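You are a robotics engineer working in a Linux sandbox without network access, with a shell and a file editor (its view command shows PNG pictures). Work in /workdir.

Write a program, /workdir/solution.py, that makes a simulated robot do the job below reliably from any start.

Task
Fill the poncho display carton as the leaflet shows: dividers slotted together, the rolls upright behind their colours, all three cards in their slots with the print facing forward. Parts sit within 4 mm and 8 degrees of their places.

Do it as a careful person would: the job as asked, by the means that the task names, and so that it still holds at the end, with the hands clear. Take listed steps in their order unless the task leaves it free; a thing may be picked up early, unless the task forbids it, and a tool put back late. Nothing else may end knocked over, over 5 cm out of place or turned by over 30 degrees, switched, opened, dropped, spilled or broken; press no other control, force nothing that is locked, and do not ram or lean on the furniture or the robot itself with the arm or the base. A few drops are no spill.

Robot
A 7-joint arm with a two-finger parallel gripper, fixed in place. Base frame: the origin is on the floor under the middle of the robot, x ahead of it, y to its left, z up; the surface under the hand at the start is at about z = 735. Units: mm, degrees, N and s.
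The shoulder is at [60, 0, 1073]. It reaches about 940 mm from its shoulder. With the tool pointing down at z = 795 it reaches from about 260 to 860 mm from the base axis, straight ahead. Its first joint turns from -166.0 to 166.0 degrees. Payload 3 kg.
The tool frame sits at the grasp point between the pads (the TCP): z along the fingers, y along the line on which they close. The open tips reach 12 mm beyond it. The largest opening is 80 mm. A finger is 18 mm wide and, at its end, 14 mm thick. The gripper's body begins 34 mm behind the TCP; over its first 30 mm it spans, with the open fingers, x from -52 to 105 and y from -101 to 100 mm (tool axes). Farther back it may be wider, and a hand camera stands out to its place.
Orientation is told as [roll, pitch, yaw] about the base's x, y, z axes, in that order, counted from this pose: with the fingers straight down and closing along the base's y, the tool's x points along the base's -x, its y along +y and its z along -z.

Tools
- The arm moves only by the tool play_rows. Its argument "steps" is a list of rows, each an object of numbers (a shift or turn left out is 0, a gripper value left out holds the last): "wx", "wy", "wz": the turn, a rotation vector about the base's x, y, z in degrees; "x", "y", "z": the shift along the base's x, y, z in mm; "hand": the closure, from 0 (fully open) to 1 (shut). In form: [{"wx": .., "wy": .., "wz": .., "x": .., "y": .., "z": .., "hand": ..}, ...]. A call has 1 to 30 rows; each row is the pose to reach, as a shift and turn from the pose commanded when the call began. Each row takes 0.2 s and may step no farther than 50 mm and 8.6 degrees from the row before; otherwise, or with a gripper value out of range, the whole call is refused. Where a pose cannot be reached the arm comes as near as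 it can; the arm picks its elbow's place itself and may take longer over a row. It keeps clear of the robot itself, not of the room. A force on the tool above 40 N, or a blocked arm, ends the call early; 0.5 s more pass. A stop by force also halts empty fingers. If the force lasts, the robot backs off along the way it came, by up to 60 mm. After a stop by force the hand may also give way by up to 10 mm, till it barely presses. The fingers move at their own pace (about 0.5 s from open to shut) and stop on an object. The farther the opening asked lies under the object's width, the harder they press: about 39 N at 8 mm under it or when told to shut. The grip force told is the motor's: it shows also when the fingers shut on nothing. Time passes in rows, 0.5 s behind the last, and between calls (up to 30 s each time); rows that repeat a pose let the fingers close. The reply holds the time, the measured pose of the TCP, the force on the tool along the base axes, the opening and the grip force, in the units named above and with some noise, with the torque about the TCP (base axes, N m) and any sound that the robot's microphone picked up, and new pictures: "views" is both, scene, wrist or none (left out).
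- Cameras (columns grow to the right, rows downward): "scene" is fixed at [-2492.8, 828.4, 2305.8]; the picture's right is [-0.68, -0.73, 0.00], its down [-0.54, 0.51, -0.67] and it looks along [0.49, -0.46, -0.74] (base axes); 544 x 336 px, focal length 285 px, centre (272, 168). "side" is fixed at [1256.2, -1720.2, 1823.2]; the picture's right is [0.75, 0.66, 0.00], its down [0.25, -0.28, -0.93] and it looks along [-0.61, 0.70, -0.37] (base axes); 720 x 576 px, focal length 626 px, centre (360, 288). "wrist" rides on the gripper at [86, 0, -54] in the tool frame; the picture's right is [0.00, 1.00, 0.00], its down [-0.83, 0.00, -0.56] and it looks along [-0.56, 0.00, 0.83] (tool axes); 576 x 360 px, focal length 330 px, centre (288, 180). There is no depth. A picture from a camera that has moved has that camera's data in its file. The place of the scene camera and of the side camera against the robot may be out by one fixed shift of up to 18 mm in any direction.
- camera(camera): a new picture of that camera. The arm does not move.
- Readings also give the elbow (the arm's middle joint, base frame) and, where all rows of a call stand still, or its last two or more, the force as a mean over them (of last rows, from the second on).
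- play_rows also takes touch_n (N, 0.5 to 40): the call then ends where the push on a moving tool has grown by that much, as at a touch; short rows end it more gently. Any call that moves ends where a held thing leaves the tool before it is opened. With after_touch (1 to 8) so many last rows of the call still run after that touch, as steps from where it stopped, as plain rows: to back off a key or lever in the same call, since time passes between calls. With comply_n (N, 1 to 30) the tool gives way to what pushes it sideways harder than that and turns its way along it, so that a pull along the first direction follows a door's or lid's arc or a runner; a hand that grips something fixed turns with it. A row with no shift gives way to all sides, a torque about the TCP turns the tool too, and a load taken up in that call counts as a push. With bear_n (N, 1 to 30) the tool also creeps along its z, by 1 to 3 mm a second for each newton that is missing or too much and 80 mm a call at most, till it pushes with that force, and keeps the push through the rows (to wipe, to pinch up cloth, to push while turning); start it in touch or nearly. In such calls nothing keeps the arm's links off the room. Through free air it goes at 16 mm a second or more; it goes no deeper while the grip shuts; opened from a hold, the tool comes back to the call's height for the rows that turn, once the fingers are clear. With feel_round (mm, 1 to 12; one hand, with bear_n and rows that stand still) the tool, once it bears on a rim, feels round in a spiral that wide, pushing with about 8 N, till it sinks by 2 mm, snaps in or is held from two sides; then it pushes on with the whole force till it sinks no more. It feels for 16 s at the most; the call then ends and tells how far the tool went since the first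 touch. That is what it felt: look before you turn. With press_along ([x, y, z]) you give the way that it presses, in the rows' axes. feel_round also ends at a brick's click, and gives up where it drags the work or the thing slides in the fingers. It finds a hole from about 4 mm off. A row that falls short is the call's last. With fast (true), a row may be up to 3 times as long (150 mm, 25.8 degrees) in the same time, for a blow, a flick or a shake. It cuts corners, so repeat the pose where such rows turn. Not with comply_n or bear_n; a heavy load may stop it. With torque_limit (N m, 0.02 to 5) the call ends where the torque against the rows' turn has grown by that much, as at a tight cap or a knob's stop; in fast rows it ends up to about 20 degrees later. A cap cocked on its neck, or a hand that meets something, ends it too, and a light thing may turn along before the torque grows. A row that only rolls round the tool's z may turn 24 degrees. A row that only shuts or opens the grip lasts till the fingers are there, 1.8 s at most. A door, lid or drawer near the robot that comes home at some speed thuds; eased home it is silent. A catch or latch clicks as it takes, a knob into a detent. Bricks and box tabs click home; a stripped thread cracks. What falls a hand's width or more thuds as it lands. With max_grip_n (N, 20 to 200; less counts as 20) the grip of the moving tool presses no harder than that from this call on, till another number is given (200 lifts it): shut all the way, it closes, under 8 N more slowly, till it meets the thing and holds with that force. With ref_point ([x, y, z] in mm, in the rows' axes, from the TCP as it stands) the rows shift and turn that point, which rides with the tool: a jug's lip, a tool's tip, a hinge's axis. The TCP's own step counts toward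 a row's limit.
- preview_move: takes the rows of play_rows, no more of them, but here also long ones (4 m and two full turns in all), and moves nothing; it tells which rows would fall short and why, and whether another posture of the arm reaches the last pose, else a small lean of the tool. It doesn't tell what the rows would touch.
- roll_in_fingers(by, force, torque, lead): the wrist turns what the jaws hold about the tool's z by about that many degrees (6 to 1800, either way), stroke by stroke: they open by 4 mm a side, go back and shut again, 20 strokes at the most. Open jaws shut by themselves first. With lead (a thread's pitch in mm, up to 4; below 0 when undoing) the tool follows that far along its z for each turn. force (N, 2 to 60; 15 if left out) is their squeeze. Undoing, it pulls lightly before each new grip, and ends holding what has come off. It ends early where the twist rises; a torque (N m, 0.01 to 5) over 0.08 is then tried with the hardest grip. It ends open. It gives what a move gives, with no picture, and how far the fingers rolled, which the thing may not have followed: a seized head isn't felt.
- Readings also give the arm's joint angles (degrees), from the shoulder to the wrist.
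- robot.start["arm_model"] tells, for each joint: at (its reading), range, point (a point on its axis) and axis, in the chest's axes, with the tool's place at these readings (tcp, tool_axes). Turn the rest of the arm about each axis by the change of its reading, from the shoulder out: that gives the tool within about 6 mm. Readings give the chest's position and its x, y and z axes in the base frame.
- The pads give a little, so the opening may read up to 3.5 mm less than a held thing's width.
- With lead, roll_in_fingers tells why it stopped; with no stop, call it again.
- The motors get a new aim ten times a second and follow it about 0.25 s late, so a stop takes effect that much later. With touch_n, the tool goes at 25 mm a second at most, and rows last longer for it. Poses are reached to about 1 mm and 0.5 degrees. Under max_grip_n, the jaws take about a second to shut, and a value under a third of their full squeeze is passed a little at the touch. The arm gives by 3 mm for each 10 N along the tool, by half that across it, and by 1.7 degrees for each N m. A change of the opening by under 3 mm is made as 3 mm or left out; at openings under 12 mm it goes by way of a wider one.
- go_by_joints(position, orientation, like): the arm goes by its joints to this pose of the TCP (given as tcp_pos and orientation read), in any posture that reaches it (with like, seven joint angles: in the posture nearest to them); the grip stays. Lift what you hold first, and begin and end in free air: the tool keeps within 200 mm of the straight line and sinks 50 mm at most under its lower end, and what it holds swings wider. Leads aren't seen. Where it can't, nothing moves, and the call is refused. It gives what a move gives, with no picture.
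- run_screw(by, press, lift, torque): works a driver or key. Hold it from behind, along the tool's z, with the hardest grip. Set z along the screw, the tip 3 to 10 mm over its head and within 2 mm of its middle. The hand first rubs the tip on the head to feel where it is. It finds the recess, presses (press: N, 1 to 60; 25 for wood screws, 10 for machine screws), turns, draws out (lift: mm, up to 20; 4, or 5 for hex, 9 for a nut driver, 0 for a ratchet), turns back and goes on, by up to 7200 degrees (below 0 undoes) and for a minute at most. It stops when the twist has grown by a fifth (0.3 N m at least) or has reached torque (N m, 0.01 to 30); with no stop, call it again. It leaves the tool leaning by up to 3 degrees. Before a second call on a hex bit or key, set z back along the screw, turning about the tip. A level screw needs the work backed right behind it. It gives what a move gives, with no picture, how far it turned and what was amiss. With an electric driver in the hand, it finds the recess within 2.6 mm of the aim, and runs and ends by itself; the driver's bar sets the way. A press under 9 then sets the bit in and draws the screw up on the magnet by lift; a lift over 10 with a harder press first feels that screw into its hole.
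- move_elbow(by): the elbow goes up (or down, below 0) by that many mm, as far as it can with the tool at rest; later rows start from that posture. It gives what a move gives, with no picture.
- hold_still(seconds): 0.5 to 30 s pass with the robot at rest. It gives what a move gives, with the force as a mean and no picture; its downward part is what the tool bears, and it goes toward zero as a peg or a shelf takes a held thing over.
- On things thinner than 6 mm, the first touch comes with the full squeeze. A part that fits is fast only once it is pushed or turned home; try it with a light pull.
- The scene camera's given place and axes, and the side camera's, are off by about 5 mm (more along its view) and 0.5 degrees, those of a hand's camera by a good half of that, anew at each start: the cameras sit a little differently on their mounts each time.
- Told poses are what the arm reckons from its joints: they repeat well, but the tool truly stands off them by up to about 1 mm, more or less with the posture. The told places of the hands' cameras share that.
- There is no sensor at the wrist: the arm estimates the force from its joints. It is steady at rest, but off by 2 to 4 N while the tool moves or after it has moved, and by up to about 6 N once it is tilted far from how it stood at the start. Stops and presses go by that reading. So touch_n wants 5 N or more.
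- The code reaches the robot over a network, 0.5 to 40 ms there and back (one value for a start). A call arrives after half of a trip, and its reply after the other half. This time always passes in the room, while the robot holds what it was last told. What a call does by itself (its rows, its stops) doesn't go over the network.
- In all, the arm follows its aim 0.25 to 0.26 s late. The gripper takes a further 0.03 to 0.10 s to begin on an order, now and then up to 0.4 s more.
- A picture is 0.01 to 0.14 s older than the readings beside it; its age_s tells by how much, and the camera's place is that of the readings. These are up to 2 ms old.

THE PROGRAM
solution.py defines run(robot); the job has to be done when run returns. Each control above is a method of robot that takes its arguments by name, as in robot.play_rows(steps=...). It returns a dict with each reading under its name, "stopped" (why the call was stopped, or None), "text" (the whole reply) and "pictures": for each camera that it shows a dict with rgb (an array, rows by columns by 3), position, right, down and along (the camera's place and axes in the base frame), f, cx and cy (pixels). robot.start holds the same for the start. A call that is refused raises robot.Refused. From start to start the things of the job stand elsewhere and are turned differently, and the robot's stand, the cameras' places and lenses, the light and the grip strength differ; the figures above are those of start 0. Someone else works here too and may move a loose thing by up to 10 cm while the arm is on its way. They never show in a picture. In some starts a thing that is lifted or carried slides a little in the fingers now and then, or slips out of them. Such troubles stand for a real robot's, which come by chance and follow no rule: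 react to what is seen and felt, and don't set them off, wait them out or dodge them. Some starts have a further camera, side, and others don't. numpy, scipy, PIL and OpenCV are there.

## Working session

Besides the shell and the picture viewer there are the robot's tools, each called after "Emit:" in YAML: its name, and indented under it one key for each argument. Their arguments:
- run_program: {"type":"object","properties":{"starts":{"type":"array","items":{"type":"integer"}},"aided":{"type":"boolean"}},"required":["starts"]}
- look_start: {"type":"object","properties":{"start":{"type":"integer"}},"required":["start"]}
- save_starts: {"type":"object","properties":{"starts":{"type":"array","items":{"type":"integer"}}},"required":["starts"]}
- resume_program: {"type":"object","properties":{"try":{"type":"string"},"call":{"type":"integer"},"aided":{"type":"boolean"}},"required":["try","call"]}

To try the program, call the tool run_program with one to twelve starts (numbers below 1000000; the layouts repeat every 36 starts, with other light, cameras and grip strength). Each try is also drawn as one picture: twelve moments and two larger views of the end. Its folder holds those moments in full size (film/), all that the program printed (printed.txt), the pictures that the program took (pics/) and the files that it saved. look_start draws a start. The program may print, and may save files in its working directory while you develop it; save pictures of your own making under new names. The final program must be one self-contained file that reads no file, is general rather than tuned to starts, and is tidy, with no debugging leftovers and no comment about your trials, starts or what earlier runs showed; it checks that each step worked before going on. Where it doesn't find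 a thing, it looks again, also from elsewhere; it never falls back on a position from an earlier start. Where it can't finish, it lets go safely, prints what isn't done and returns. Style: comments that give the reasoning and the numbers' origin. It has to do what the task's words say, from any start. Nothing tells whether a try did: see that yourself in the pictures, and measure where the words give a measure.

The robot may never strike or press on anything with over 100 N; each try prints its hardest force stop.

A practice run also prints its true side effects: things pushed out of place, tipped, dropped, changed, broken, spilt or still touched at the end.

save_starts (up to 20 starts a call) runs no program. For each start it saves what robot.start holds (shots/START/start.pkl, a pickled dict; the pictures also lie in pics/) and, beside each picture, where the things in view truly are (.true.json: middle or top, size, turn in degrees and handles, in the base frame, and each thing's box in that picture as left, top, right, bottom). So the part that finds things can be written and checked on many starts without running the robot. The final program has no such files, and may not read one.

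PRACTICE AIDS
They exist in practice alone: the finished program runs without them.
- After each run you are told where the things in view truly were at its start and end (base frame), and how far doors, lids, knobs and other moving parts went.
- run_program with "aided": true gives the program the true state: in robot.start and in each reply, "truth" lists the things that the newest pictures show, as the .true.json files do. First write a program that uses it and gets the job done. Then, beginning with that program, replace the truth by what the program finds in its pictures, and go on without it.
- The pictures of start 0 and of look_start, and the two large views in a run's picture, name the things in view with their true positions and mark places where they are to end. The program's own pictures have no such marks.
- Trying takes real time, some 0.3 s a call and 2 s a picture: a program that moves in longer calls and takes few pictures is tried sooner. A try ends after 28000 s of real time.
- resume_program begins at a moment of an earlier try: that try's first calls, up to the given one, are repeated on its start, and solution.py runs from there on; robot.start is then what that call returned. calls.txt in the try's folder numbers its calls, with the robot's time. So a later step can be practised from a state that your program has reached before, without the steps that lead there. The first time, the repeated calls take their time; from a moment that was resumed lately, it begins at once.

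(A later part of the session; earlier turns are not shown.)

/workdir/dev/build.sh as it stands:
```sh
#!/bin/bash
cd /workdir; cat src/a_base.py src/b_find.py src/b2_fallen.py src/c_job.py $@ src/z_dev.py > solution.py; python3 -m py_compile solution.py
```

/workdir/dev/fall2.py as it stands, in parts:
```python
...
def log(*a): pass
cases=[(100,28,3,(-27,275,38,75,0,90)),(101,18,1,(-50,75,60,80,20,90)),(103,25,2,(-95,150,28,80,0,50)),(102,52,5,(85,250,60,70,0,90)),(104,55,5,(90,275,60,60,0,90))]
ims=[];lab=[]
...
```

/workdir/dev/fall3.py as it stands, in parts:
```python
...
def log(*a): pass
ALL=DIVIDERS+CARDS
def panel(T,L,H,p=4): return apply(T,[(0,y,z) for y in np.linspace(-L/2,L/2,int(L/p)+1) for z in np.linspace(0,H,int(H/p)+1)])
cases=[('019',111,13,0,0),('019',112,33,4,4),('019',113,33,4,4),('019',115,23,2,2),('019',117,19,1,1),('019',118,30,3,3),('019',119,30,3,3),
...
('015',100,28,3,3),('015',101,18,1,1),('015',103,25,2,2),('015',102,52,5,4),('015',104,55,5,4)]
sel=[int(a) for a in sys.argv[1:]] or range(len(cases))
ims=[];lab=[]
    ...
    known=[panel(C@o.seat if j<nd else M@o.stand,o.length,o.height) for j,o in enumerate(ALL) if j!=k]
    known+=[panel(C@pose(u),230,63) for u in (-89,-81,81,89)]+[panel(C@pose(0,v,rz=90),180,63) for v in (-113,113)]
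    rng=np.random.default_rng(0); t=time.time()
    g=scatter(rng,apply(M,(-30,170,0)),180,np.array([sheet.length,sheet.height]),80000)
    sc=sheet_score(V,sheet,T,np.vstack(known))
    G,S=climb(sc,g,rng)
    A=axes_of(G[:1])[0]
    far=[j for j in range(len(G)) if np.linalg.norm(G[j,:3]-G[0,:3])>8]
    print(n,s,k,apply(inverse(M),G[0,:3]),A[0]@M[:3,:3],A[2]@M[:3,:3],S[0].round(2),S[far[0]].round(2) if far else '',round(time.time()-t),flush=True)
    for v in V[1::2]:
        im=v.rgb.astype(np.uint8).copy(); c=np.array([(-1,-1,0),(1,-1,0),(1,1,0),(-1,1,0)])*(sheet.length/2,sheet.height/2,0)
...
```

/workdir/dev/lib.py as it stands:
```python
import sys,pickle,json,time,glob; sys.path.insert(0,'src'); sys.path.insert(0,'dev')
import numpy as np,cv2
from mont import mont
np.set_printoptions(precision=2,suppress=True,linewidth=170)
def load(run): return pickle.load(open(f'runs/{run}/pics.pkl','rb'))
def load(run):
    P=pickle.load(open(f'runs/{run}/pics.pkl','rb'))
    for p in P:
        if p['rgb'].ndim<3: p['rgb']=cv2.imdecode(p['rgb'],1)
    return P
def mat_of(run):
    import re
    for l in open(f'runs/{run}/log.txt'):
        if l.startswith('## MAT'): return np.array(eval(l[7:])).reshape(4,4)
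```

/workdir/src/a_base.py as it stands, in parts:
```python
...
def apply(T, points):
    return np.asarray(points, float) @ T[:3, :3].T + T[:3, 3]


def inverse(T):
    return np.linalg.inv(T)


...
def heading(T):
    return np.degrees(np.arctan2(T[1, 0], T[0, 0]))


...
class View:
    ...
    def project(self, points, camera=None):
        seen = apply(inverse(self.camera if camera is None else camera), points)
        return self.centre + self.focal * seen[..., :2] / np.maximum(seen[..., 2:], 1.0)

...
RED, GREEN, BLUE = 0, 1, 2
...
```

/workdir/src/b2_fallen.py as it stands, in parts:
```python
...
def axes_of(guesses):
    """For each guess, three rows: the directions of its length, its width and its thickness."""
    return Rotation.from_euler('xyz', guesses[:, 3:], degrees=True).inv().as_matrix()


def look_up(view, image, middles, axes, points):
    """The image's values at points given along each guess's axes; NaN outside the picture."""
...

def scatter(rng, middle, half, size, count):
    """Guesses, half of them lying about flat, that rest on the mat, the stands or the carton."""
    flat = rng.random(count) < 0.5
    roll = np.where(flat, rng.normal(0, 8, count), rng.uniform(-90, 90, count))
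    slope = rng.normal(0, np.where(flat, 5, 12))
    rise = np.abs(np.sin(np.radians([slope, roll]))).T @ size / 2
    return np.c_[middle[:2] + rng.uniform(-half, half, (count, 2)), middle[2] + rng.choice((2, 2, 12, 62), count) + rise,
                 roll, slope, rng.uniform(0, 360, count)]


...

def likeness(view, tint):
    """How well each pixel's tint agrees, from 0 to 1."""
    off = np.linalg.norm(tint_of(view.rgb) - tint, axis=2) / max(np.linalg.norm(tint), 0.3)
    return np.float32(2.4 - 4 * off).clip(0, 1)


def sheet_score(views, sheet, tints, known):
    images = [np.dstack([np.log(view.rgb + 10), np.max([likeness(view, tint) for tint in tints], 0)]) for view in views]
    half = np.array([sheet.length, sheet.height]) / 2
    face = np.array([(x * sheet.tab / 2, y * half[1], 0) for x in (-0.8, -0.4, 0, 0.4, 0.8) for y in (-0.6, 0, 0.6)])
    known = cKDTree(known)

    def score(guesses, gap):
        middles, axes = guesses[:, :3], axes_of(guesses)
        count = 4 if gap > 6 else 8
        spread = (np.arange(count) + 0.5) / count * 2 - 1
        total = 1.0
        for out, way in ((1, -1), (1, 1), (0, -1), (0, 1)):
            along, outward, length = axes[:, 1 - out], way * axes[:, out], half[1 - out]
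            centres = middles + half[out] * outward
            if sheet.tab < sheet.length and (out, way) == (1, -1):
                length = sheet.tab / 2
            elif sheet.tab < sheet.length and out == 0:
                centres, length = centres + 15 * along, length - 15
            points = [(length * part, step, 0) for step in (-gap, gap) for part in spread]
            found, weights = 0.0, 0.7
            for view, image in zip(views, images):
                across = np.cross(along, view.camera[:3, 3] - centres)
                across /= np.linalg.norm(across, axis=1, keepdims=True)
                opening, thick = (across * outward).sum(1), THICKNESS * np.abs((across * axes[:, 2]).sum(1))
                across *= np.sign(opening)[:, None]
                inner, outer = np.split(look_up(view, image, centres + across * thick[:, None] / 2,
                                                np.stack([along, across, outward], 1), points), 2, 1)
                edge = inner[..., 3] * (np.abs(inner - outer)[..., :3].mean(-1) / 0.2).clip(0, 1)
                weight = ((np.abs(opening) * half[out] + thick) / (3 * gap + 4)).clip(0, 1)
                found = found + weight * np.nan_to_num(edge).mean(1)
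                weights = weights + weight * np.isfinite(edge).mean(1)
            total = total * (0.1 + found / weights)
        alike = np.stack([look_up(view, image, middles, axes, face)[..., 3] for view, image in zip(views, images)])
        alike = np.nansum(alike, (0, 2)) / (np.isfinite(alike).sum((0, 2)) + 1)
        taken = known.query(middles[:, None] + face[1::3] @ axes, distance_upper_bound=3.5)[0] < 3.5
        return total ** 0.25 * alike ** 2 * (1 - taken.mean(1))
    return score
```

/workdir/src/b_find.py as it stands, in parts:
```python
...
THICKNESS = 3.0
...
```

View /tmp/m.png

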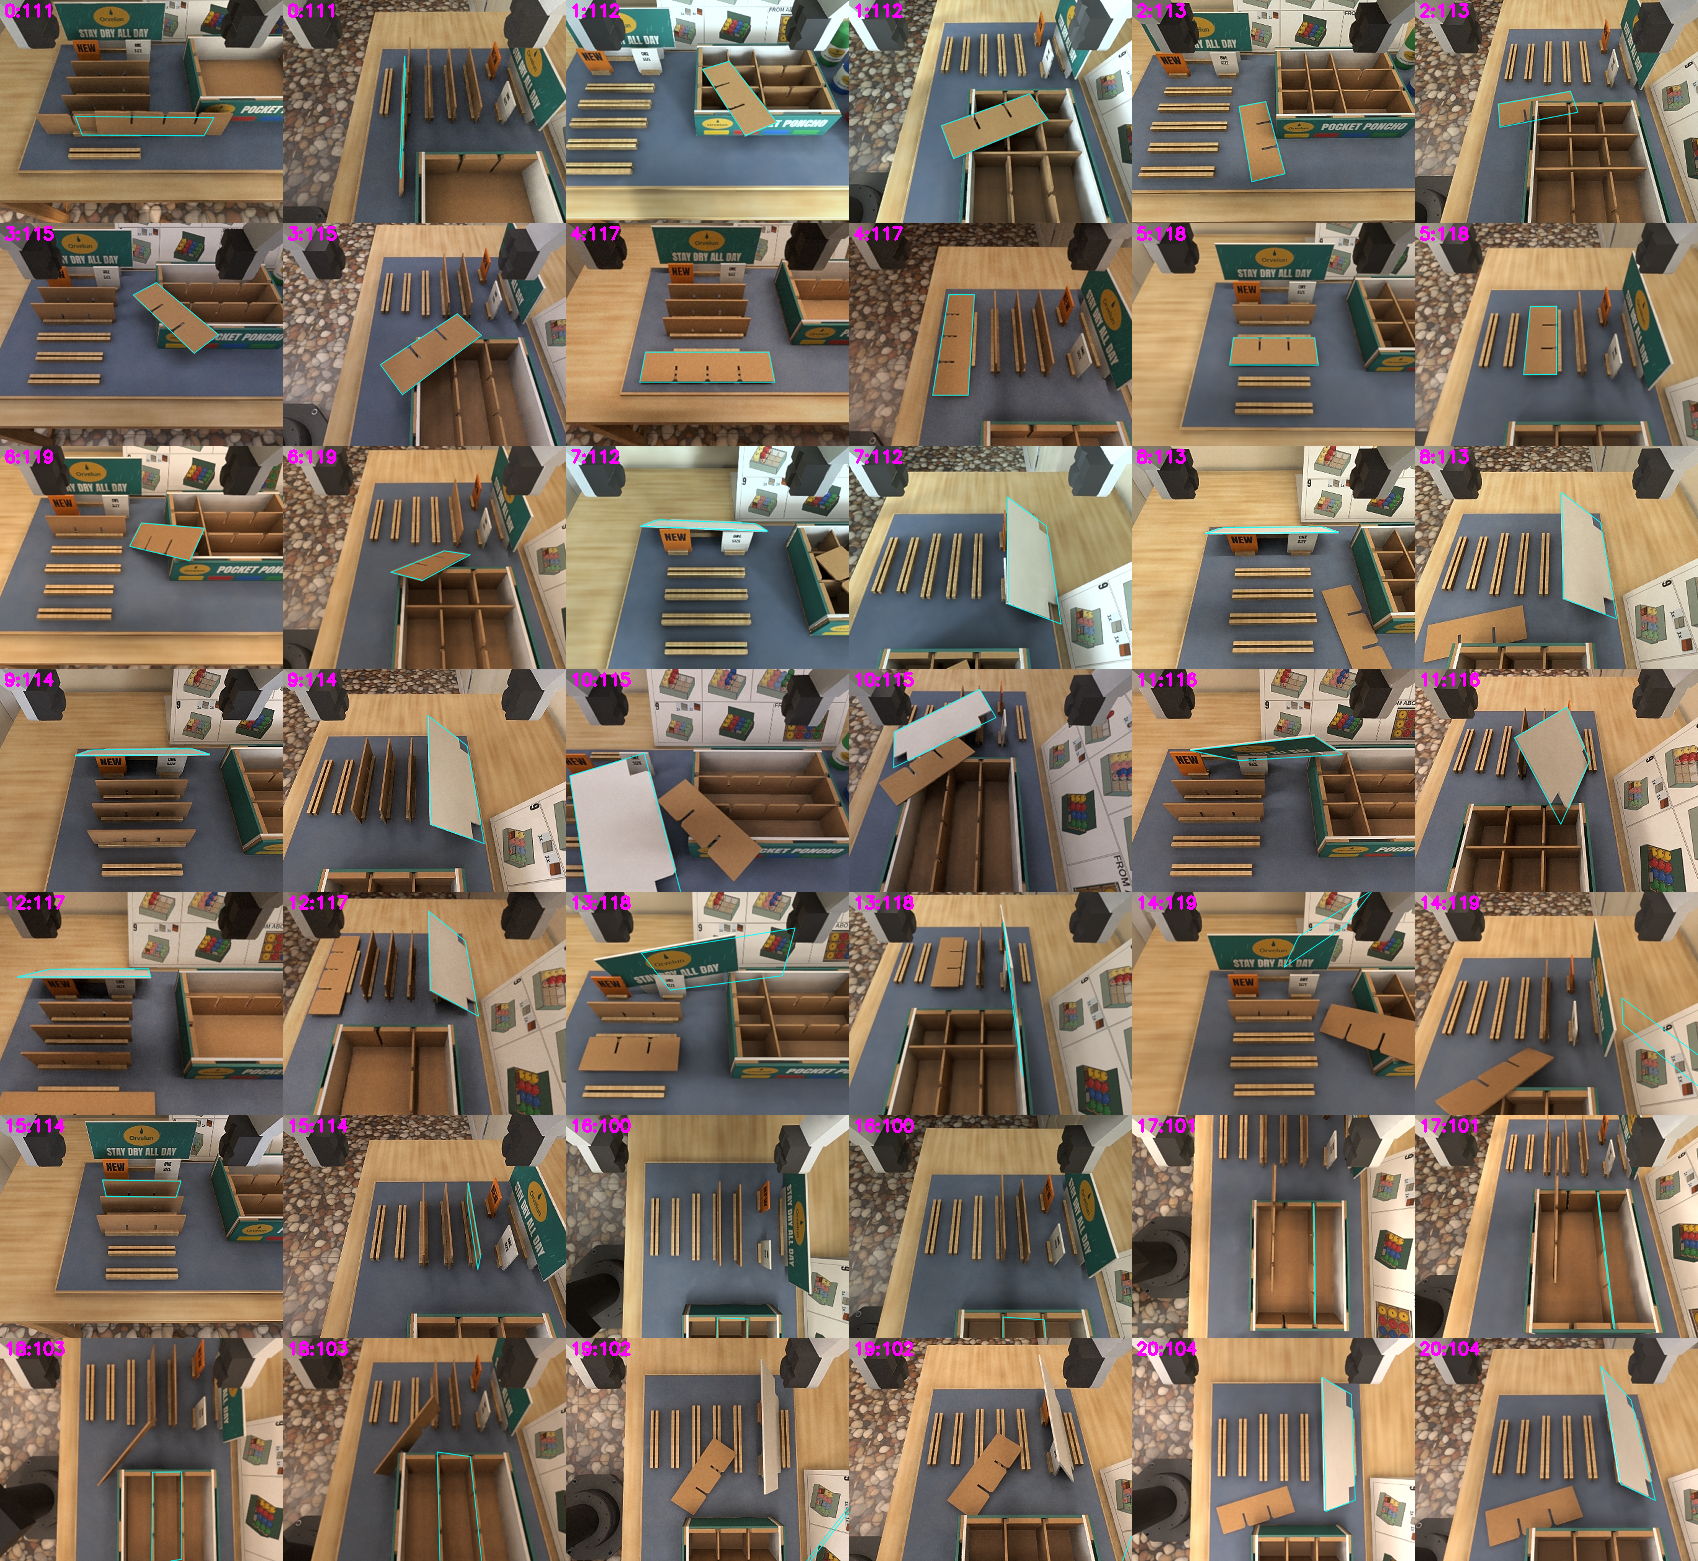

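```bash
cd /workdir; python3 - <<'E'
s=open('dev/fall3.py').read()
s=s.replace("sel=[int(a) for a in sys.argv[1:]] or","NEAR={0:(-121,180,28,88,0,90),13:(85,215,70,85,10,90),14:(116,275,61,90,0,90),15:(-69,275,28,90,0,90),16:(-27,275,38,85,0,90),17:(-50,75,60,85,20,90),18:(-95,150,28,80,0,130),19:(85,250,60,70,0,90)}\nnear='near' in sys.argv\nsel=[int(a) for a in sys.argv[1:] if a!='near'] or")
s=s.replace("    sc=sheet_score","""    if near:
        g0=NEAR[n]; g=np.r_[apply(M,g0[:3]),g0[3:]]+[0,0,0,0,0,heading(M)]
        g=g+rng.normal(size=(20000,6))*[6,12,6,10,8,5]; g[::2,3]=180-g[::2,3]; g[::3,4]*=-1; g[::5,5]+=180
    sc=sheet_score""")
s=s.replace("round(time.time()-t),flush","[sc(G[:1],gap)[0].round(2).item() for gap in (9,5,3)],round(time.time()-t),flush")
open('dev/fall3.py','w').write(s)
E
python3 dev/fall3.py near 0 13 14 15 16 17 18 19
```

```text
0 111 0 [-115.06  177.83   35.02] [-0.03  1.    0.08] [ 0.99  0.04 -0.15] 0.73  [0.61, 0.73, 0.76] 4
13 118 5 [ 71.56 208.78  74.82] [-0.03  0.98 -0.2 ] [0.99 0.06 0.14] 0.45  [0.47, 0.43, 0.48] 4
14 119 5 [110.67 274.89  56.08] [0.   1.   0.01] [ 0.99 -0.    0.11] 0.28 0.28 [0.36, 0.37, 0.31] 4
15 114 2 [-69.55 275.46  21.54] [-0. -1.  0.] [-1.    0.    0.03] 0.71  [0.62, 0.76, 0.74] 4
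16 100 3 [-22.35 277.97  37.05] [-0. -1. -0.] [-1.    0.   -0.01] 0.83  [0.47, 0.7, 0.82] 3
17 101 1 [-47.82  58.5   73.7 ] [0.01 0.92 0.4 ] [ 1.    0.01 -0.05] 0.8  [0.52, 0.66, 0.8] 3
18 103 2 [-68.75 104.56  51.15] [-0.49  0.87 -0.09] [ 0.87  0.49 -0.03] 0.21 0.2 [0.21, 0.24, 0.24] 3
19 102 5 [ 74.53 285.78  50.71] [ 0.01 -1.   -0.  ] [-0.86 -0.01 -0.51] 0.52 0.48 [0.49, 0.53, 0.54] 3
```

View /tmp/m.png

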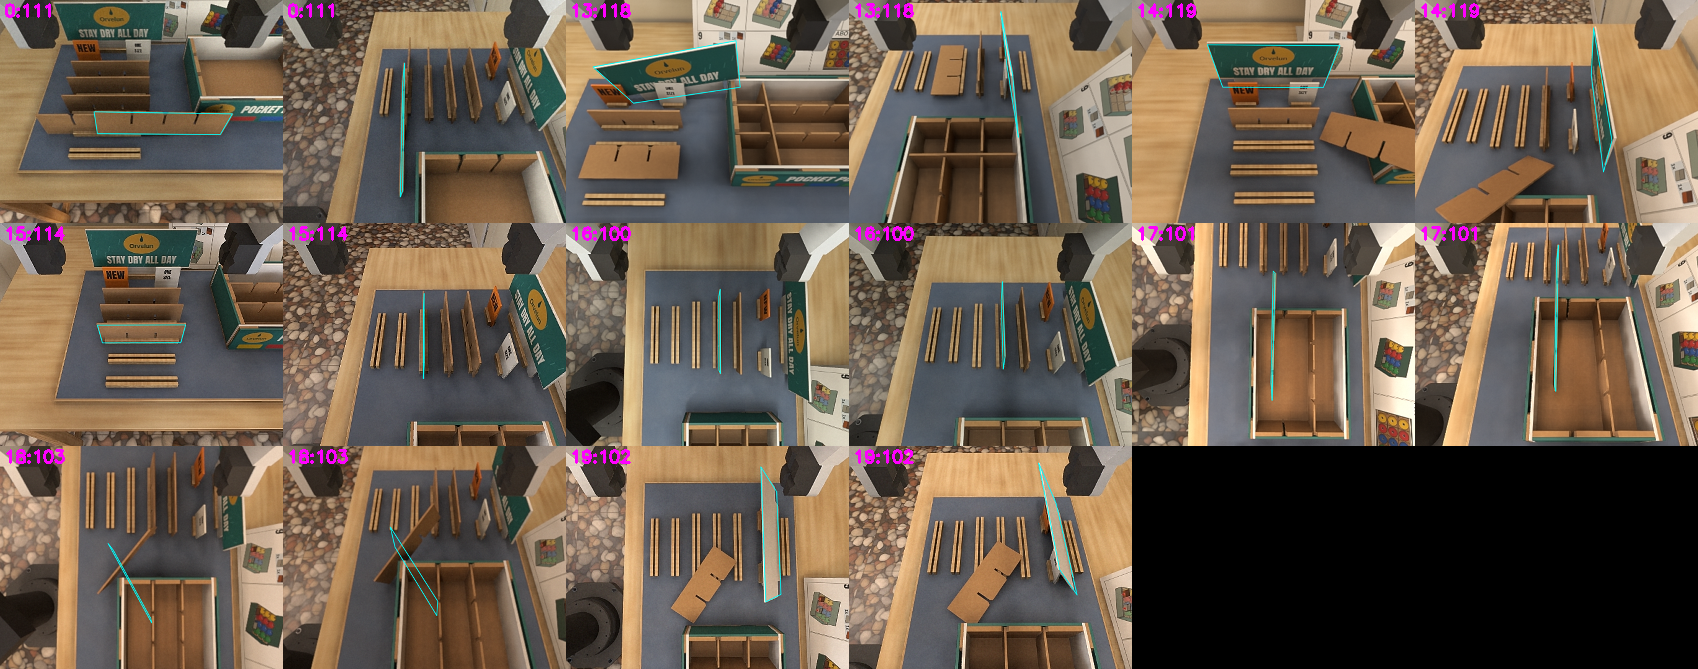

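```bash
cd /workdir; python3 - <<'E'
s=open('src/b2_fallen.py').read()
a=s.index('def scatter'); b=s.index('def likeness')
s=s[:a]+'''def scatter(rng, mat, places, size):
    """Guesses round the places (on the mat's plan): flat, steep or sloping, on the mat, the stands or the carton."""
    count = len(places)
    roll = rng.choice((0, 0, 45, 90, 90, 135), count) + rng.normal(0, 14, count) + rng.choice((0, 180), count)
    slope = rng.normal(0, rng.choice((4, 20), count))
    turn = heading(mat) + rng.choice((-90, 90), count) + rng.normal(0, rng.choice((5, 90), count))
    rise = np.abs(np.sin(np.radians([slope, roll]))).T @ size / 2 + rng.choice((0, 0, 10, 10, 62), count)
    return np.c_[apply(mat, np.c_[places, rise]), roll, slope, turn]


def climb(score, guesses, rng, gaps):
    """Breed the best guesses, judged ever more finely; gives the winner and its score."""
    def rate(guesses, gap):
        return np.concatenate([score(guesses[first:first + 5000], gap) for first in range(0, len(guesses), 5000)])

    for stage, gap in enumerate(gaps):
        guesses = guesses[np.argsort(-rate(guesses, gap))]
        niches = np.round(np.c_[guesses[:, :3] / 15, 2 * axes_of(guesses)[:, :2].reshape(-1, 6)]).astype(int)
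        guesses = guesses[np.sort(np.unique(niches, axis=0, return_index=True)[1])[:max(20, 2500 >> stage)]]
        for _ in range(5 + 2 * stage):
            steps = rng.normal(size=(len(guesses), 16, 6)) * gap * np.array([0.6, 0.6, 0.6, 1.5, 0.5, 0.5])
            steps[..., :3] += rng.normal(0, gap, (len(guesses), 16, 1)) * axes_of(guesses)[:, :1]
            trials = guesses[:, None] + steps * np.linspace(0, 1, 16)[:, None]
            scores = rate(trials.reshape(-1, 6), gap).reshape(-1, 16)
            guesses = trials[np.arange(len(trials)), scores.argmax(1)]
    order = np.argsort(-scores.max(1))
    return guesses[order], scores.max(1)[order]


'''+s[b:]
s=s.replace('''        taken = known.query(middles[:, None] + face[1::3] @ axes, distance_upper_bound=3.5)[0] < 3.5
        return total ** 0.25 * alike ** 2 * (1 - taken.mean(1))''','''        taken = known.query(middles[:, None] + face[3:12] * (1.5, 1.6, 0) @ axes, distance_upper_bound=4)[0] < 4
        return total ** 0.25 * np.minimum(alike / 0.8, 1) ** 2 * (1 - 0.8 * taken.mean(1))''')
open('src/b2_fallen.py','w').write(s)
s=open('dev/fall3.py').read()
s=s.replace("g=scatter(rng,apply(M,(-30,170,0)),180,np.array([sheet.length,sheet.height]),80000)","N=300000; g=scatter(rng,M,np.linspace(sheet.stand[:2,3],(0,0),N)+rng.normal(0,50,(N,2)),np.array([sheet.length,sheet.height]))")
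s=s.replace("climb(sc,g,rng)","climb(sc,g,rng,(10,7,5,4,3,2.2,1.6,1.2))").replace("(-95,150,28,80,0,130)","(-95,150,28,80,0,50)")
open('dev/fall3.py','w').write(s)
E
export OMP_NUM_THREADS=1; (python3 dev/fall3.py 0 13 14 15 > /tmp/a.txt &  python3 dev/fall3.py 16 17 18 19 20; wait; cat /tmp/a.txt)
```

```text
16 100 3 [-22.19 277.76  36.36] [ 0.    1.   -0.05] [-1.    0.   -0.02] 0.84 0.69 [0.48, 0.72, 0.84] 16
17 101 1 [31.49 -1.44 40.76] [ 0.01 -1.   -0.05] [0.98 0.   0.22] 0.69 0.67 [0.61, 0.72, 0.73] 16
18 103 2 [-51.74  27.68  91.12] [0.01 1.   0.  ] [-0.69  0.01 -0.72] 0.71 0.71 [0.71, 0.8, 0.77] 11
19 102 5 [ 73.27 282.94  53.55] [ 0.  1. -0.] [ 0.86 -0.    0.51] 0.73 0.58 [0.65, 0.74, 0.78] 16
20 104 5 [ 73.85 273.41  58.03] [-0. -1.  0.] [-0.73 -0.   -0.69] 0.82 0.6 [0.82, 0.86, 0.88] 16
0 111 0 [-115.72  177.79   35.8 ] [ 0.03 -1.   -0.08] [ 0.99  0.04 -0.14] 0.79 0.6 [0.68, 0.78, 0.87] 20
13 118 5 [ 72.29 208.6   71.65] [ 0.03 -0.98  0.18] [-0.99 -0.06 -0.14] 0.71 0.58 [0.71, 0.68, 0.71] 17
14 119 5 [189.27  99.8   48.07] [ 0.01  1.   -0.  ] [ 0.85 -0.01 -0.53] 0.51 0.5 [0.56, 0.46, 0.53] 16
15 114 2 [-69.27 275.9   28.13] [-0. -1.  0.] [-1.  0.  0.] 0.84 0.6 [0.68, 0.74, 0.85] 20
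```

```bash
cd /workdir; python3 - <<'E'
s=open('src/b2_fallen.py').read()
a=s.index('        alike = np.stack'); b=s.index('        taken =')
s=s[:a]+'''        alike, mottled, weights = 0.0, 0.0, 0.3
        for view, image in zip(views, images):
            sight = view.camera[:3, 3] - middles
            found = look_up(view, image, middles, axes, face)
            steps = np.abs(np.diff(found[..., 1].reshape(-1, 5, 3), axis=2)).reshape(-1, 10)
            weight = np.abs((sight * axes[:, 2]).sum(1)) / np.linalg.norm(sight, axis=1)
            alike = alike + weight * np.nan_to_num(found[..., 3]).mean(1)
            mottled = mottled + weight * np.nan_to_num(steps / 0.25).clip(0, 1).mean(1)
            weights = weights + weight * np.isfinite(found[..., 3]).mean(1)
'''+s[b:]
s=s.replace("np.minimum(alike / 0.8, 1) ** 2 *","np.minimum(alike / weights / 0.7, 1) ** 2 * (1 - mottled / weights * (1.0 if len(tints) == 1 else 0.4)) *")
open('src/b2_fallen.py','w').write(s)
s=open('dev/fall3.py').read()
s=s.replace("    G,S=climb(sc,","    sc0=sc; sc=lambda g,gap: sc0(g,gap)*(apply(inverse(M),g[:,:3])[:,0]<150)\n    G,S=climb(sc,")
open('dev/fall3.py','w').write(s)
E
export OMP_NUM_THREADS=1; (python3 dev/fall3.py 0 1 2 3 4 5 6 13 14 15 > /tmp/a.txt &  python3 dev/fall3.py 7 10 11 16 17 18 19 20; wait; cat /tmp/a.txt)
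```

```text
7 112 5 [114.27 277.27  29.9 ] [ 0.08  1.   -0.03] [ 0.64 -0.03  0.77] 0.79 0.5 [0.87, 0.89, 0.88] 14
10 115 5 [-65.36 215.79  45.63] [-0.9  -0.32 -0.3 ] [ 0.32 -0.03 -0.95] 0.91 0.46 [0.93, 0.93, 0.92] 14
11 116 5 [ 54.86 198.53  82.12] [ 0.3   0.85 -0.43] [ 0.84 -0.03  0.53] 0.77 0.52 [0.7, 0.74, 0.77] 19
16 100 3 [-22.57 277.76  36.33] [0. 1. 0.] [-1.    0.   -0.03] 0.7 0.53 [0.42, 0.59, 0.7] 15
17 101 1 [51.01  0.6  39.59] [-0.03  0.99  0.1 ] [-0.7   0.05 -0.71] 0.55 0.54 [0.7, 0.72, 0.69] 12
18 103 2 [-49.12  26.56  77.56] [ 0.   -1.    0.09] [0.75 0.06 0.66] 0.59 0.58 [0.64, 0.67, 0.66] 15
19 102 5 [ 74.52 283.41  50.77] [ 0.   -1.   -0.01] [-0.85  0.   -0.52] 0.42 0.39 [0.39, 0.43, 0.46] 18
20 104 5 [ 73.46 273.74  58.44] [-0. -1.  0.] [-0.73 -0.   -0.69] 0.79 0.56 [0.8, 0.84, 0.86] 18
0 111 0 [-115.42  179.22   37.61] [-0.03  1.    0.1 ] [ 0.99  0.04 -0.14] 0.56 0.45 [0.51, 0.59, 0.63] 15
1 112 4 [-45.67  44.31  64.42] [ 0.91  0.41 -0.03] [-0.04  0.02 -1.  ] 0.84 0.45 [0.9, 0.9, 0.91] 14
2 113 4 [-88.1  143.97   0.37] [0.98 0.21 0.01] [-0.01  0.01  1.  ] 0.62 0.4 [0.71, 0.7, 0.68] 20
3 115 2 [-58.65  91.2   65.42] [-0.79 -0.62 -0.  ] [ 0.03 -0.05  1.  ] 0.77 0.47 [0.9, 0.88, 0.86] 16
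4 117 1 [-140.95  273.33   12.12] [ 0. -1.  0.] [-0.  0.  1.] 0.73 0.42 [0.76, 0.77, 0.76] 15
5 118 3 [-54.77 274.88  11.82] [-0. -1. -0.] [-0.01 -0.    1.  ] 0.8 0.43 [0.85, 0.78, 0.75] 20
6 119 3 [-31.35 130.29  51.78] [ 0.57  0.62 -0.54] [-0.   -0.65 -0.76] 0.82 0.48 [0.83, 0.85, 0.87] 21
13 118 5 [ 71.95 204.93  74.86] [-0.02  0.97 -0.24] [0.99 0.05 0.13] 0.48 0.45 [0.57, 0.55, 0.54] 21
14 119 5 [148.94  76.22  76.83] [-0.15 -0.97 -0.2 ] [-0.99  0.13  0.11] 0.37 0.37 [0.48, 0.46, 0.38] 21
15 114 2 [10.25 27.87 47.17] [ 0.56  0.16 -0.81] [ 0.82 -0.02  0.57] 0.43 0.43 [0.54, 0.59, 0.56] 20
```

```bash
cd /workdir; cp src/b2_fallen.py /tmp/b2_v2.py; python3 - <<'E'
s=open('src/b2_fallen.py').read()
s=s[:s.index('def sheet_score')]+'''def sheet_score(views, sheet, tints, panels):
    images = []
    for view in views:
        unexplained = np.ones(view.rgb.shape[:2], np.uint8)
        cv2.polylines(unexplained, np.int32(np.round(view.project(panels))), True, 0)
        images.append(np.dstack([np.log(view.rgb[..., (RED, BLUE)] + 10), cv2.distanceTransform(unexplained, cv2.DIST_L2, 3),
                                 np.max([likeness(view, tint) for tint in tints], 0)]))
    half = np.array([sheet.length, sheet.height]) / 2
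    face = np.array([(x * sheet.tab / 2, y * half[1], 0) for x in (-0.8, -0.4, 0, 0.4, 0.8) for y in (-0.6, 0, 0.6)])

    def score(guesses, gap):
        middles, axes = guesses[:, :3], axes_of(guesses)
        count = 4 if gap > 6 else 8
        spread = (np.arange(count) + 0.5) / count * 2 - 1
        total = 1.0
        for out, way in ((1, -1), (1, 1), (0, -1), (0, 1)):
            along, outward, length = axes[:, 1 - out], way * axes[:, out], half[1 - out]
            centres = middles + half[out] * outward
            if sheet.tab < sheet.length and (out, way) == (1, -1):
                length = sheet.tab / 2
            elif sheet.tab < sheet.length and out == 0:
                centres, length = centres + 15 * along, length - 15
            points = [(length * part, step, 0) for step in (-gap, gap) for part in spread]
            found, weights = 0.0, 0.7
            for view, image in zip(views, images):
                across = np.cross(along, view.camera[:3, 3] - centres)
                across /= np.linalg.norm(across, axis=1, keepdims=True)
                opening, thick = (across * outward).sum(1), THICKNESS * np.abs((across * axes[:, 2]).sum(1))
                across *= np.sign(opening)[:, None]
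                inner, outer = np.split(look_up(view, image, centres + across * thick[:, None] / 2,
                                                np.stack([along, across, outward], 1), points), 2, 1)
                fresh = ((inner[..., 2] + outer[..., 2] - 2 * gap - 2) / 3).clip(FRESH, 1)
                edge = fresh * inner[..., 3] * (np.abs(inner - outer)[..., :2].mean(-1) / 0.2).clip(0, 1)
                weight = ((np.abs(opening) * half[out] + thick) / (3 * gap + 4)).clip(0, 1)
                found = found + weight * np.nan_to_num(edge).mean(1)
                weights = weights + weight * np.isfinite(edge).mean(1)
            total = total * (0.1 + found / weights)
        alike = np.stack([look_up(view, image, middles, axes, face)[..., 3] for view, image in zip(views, images)])
        alike = np.nansum(alike, (0, 2)) / (np.isfinite(alike).sum((0, 2)) + 1)
        return total ** 0.25 * np.minimum(alike / 0.7, 1) ** 2
    return score
FRESH=0.35
'''
open('src/b2_fallen.py','w').write(s)
s=open('dev/fall3.py').read()
s=s.replace("def panel(T,L,H,p=4): return apply(T,[(0,y,z) for y in np.linspace(-L/2,L/2,int(L/p)+1) for z in np.linspace(0,H,int(H/p)+1)])","def panel(T,L,H): return apply(T,[(0,-L/2,0),(0,L/2,0),(0,L/2,H),(0,-L/2,H)])")
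s=s.replace("np.vstack(known)","np.array(known)").replace("for u in (-89,-81,81,89)","for u in (-90,-79,79,90)")
open('dev/fall3.py','w').write(s)
E
export OMP_NUM_THREADS=1; (python3 dev/fall3.py 0 1 2 3 4 5 6 13 14 15 > /tmp/a.txt &  python3 dev/fall3.py 7 10 11 16 17 18 19 20; wait; cat /tmp/a.txt)
```

```text
7 112 5 [115.3  277.05  28.73] [-0.06 -1.    0.01] [-0.64  0.03 -0.77] 0.8 0.58 [0.74, 0.82, 0.82] 17
10 115 5 [-65.85 215.6   46.08] [-0.9  -0.31 -0.3 ] [ 0.33 -0.03 -0.94] 0.85 0.49 [0.7, 0.79, 0.81] 16
11 116 5 [ 55.01 198.48  81.74] [-0.3  -0.85  0.43] [-0.85  0.04 -0.52] 0.76 0.5 [0.54, 0.63, 0.71] 15
16 100 3 [-22.24 277.95  35.1 ] [-0. -1. -0.] [ 1.   -0.    0.01] 0.88 0.77 [0.4, 0.67, 0.85] 13
17 101 1 [-47.76  58.75  72.63] [0.02 0.91 0.4 ] [ 1.    0.01 -0.06] 0.8 0.61 [0.37, 0.59, 0.76] 13
18 103 2 [-66.56 270.56  31.05] [-0.   -0.79  0.61] [-0.99 -0.09 -0.12] 0.71 0.68 [0.57, 0.64, 0.72] 14
19 102 5 [ 73.42 284.76  54.08] [-0.01 -1.    0.03] [-0.86 -0.01 -0.51] 0.71 0.59 [0.58, 0.68, 0.76] 13
20 104 5 [ 74.02 273.84  57.83] [-0.01  1.    0.01] [0.73 0.   0.68] 0.81 0.53 [0.74, 0.83, 0.85] 13
0 111 0 [-115.07  177.52   36.02] [ 0.03 -1.   -0.08] [ 0.99  0.05 -0.16] 0.73 0.5 [0.4, 0.56, 0.67] 17
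1 112 4 [-46.26  45.13  64.03] [ 0.91  0.42 -0.02] [-0.02 -0.   -1.  ] 0.69 0.45 [0.5, 0.57, 0.6] 15
2 113 4 [-88.11 144.1   -0.12] [-0.97 -0.22 -0.  ] [ 0. -0. -1.] 0.82 0.52 [0.8, 0.85, 0.84] 15
3 115 2 [-59.28  91.67  63.88] [ 0.78  0.62 -0.  ] [-0.01  0.01 -1.  ] 0.74 0.53 [0.63, 0.71, 0.74] 16
4 117 1 [-141.1   273.4    12.09] [ 0. -1. -0.] [ 0.  0. -1.] 0.9 0.53 [0.92, 0.95, 0.93] 16
5 118 3 [-54.76 275.04  11.74] [-0.  1. -0.] [-0.  0.  1.] 0.92 0.55 [0.97, 0.9, 0.87] 16
6 119 3 [-31.98 130.89  50.96] [-0.58 -0.62  0.53] [ 0.01 -0.66 -0.75] 0.81 0.59 [0.61, 0.7, 0.76] 15
13 118 5 [ 72.38 208.42  72.88] [ 0.04 -0.98  0.19] [-0.99 -0.06 -0.14] 0.64 0.48 [0.5, 0.55, 0.62] 16
14 119 5 [109.78 274.1   73.89] [ 0.01  1.   -0.04] [-0.99  0.01 -0.15] 0.54 0.5 [0.66, 0.53, 0.5] 16
15 114 2 [-69.06 275.91  27.78] [ 0.   -1.   -0.01] [-1. -0. -0.] 0.81 0.6 [0.61, 0.69, 0.77] 16
```

```bash
cd /workdir; export OMP_NUM_THREADS=1; sed -i 's/for v in V\[1::2\]/for v in V[:4]/; s/mont(ims,6,.\/tmp\/m.png.,0.62/mont(ims,4,"\/tmp\/m.png",0.9/' dev/fall3.py; python3 dev/fall3.py near 18 14
```

```text
18 103 2 [-74.28 145.49  56.33] [0.61 0.69 0.39] [ 0.75 -0.66 -0.01] 0.75 0.65 [0.47, 0.6, 0.72] 5
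14 119 5 [111.83 275.48  61.98] [-0.01  1.    0.01] [1.   0.01 0.08] 0.5 0.48 [0.64, 0.63, 0.67] 7
```

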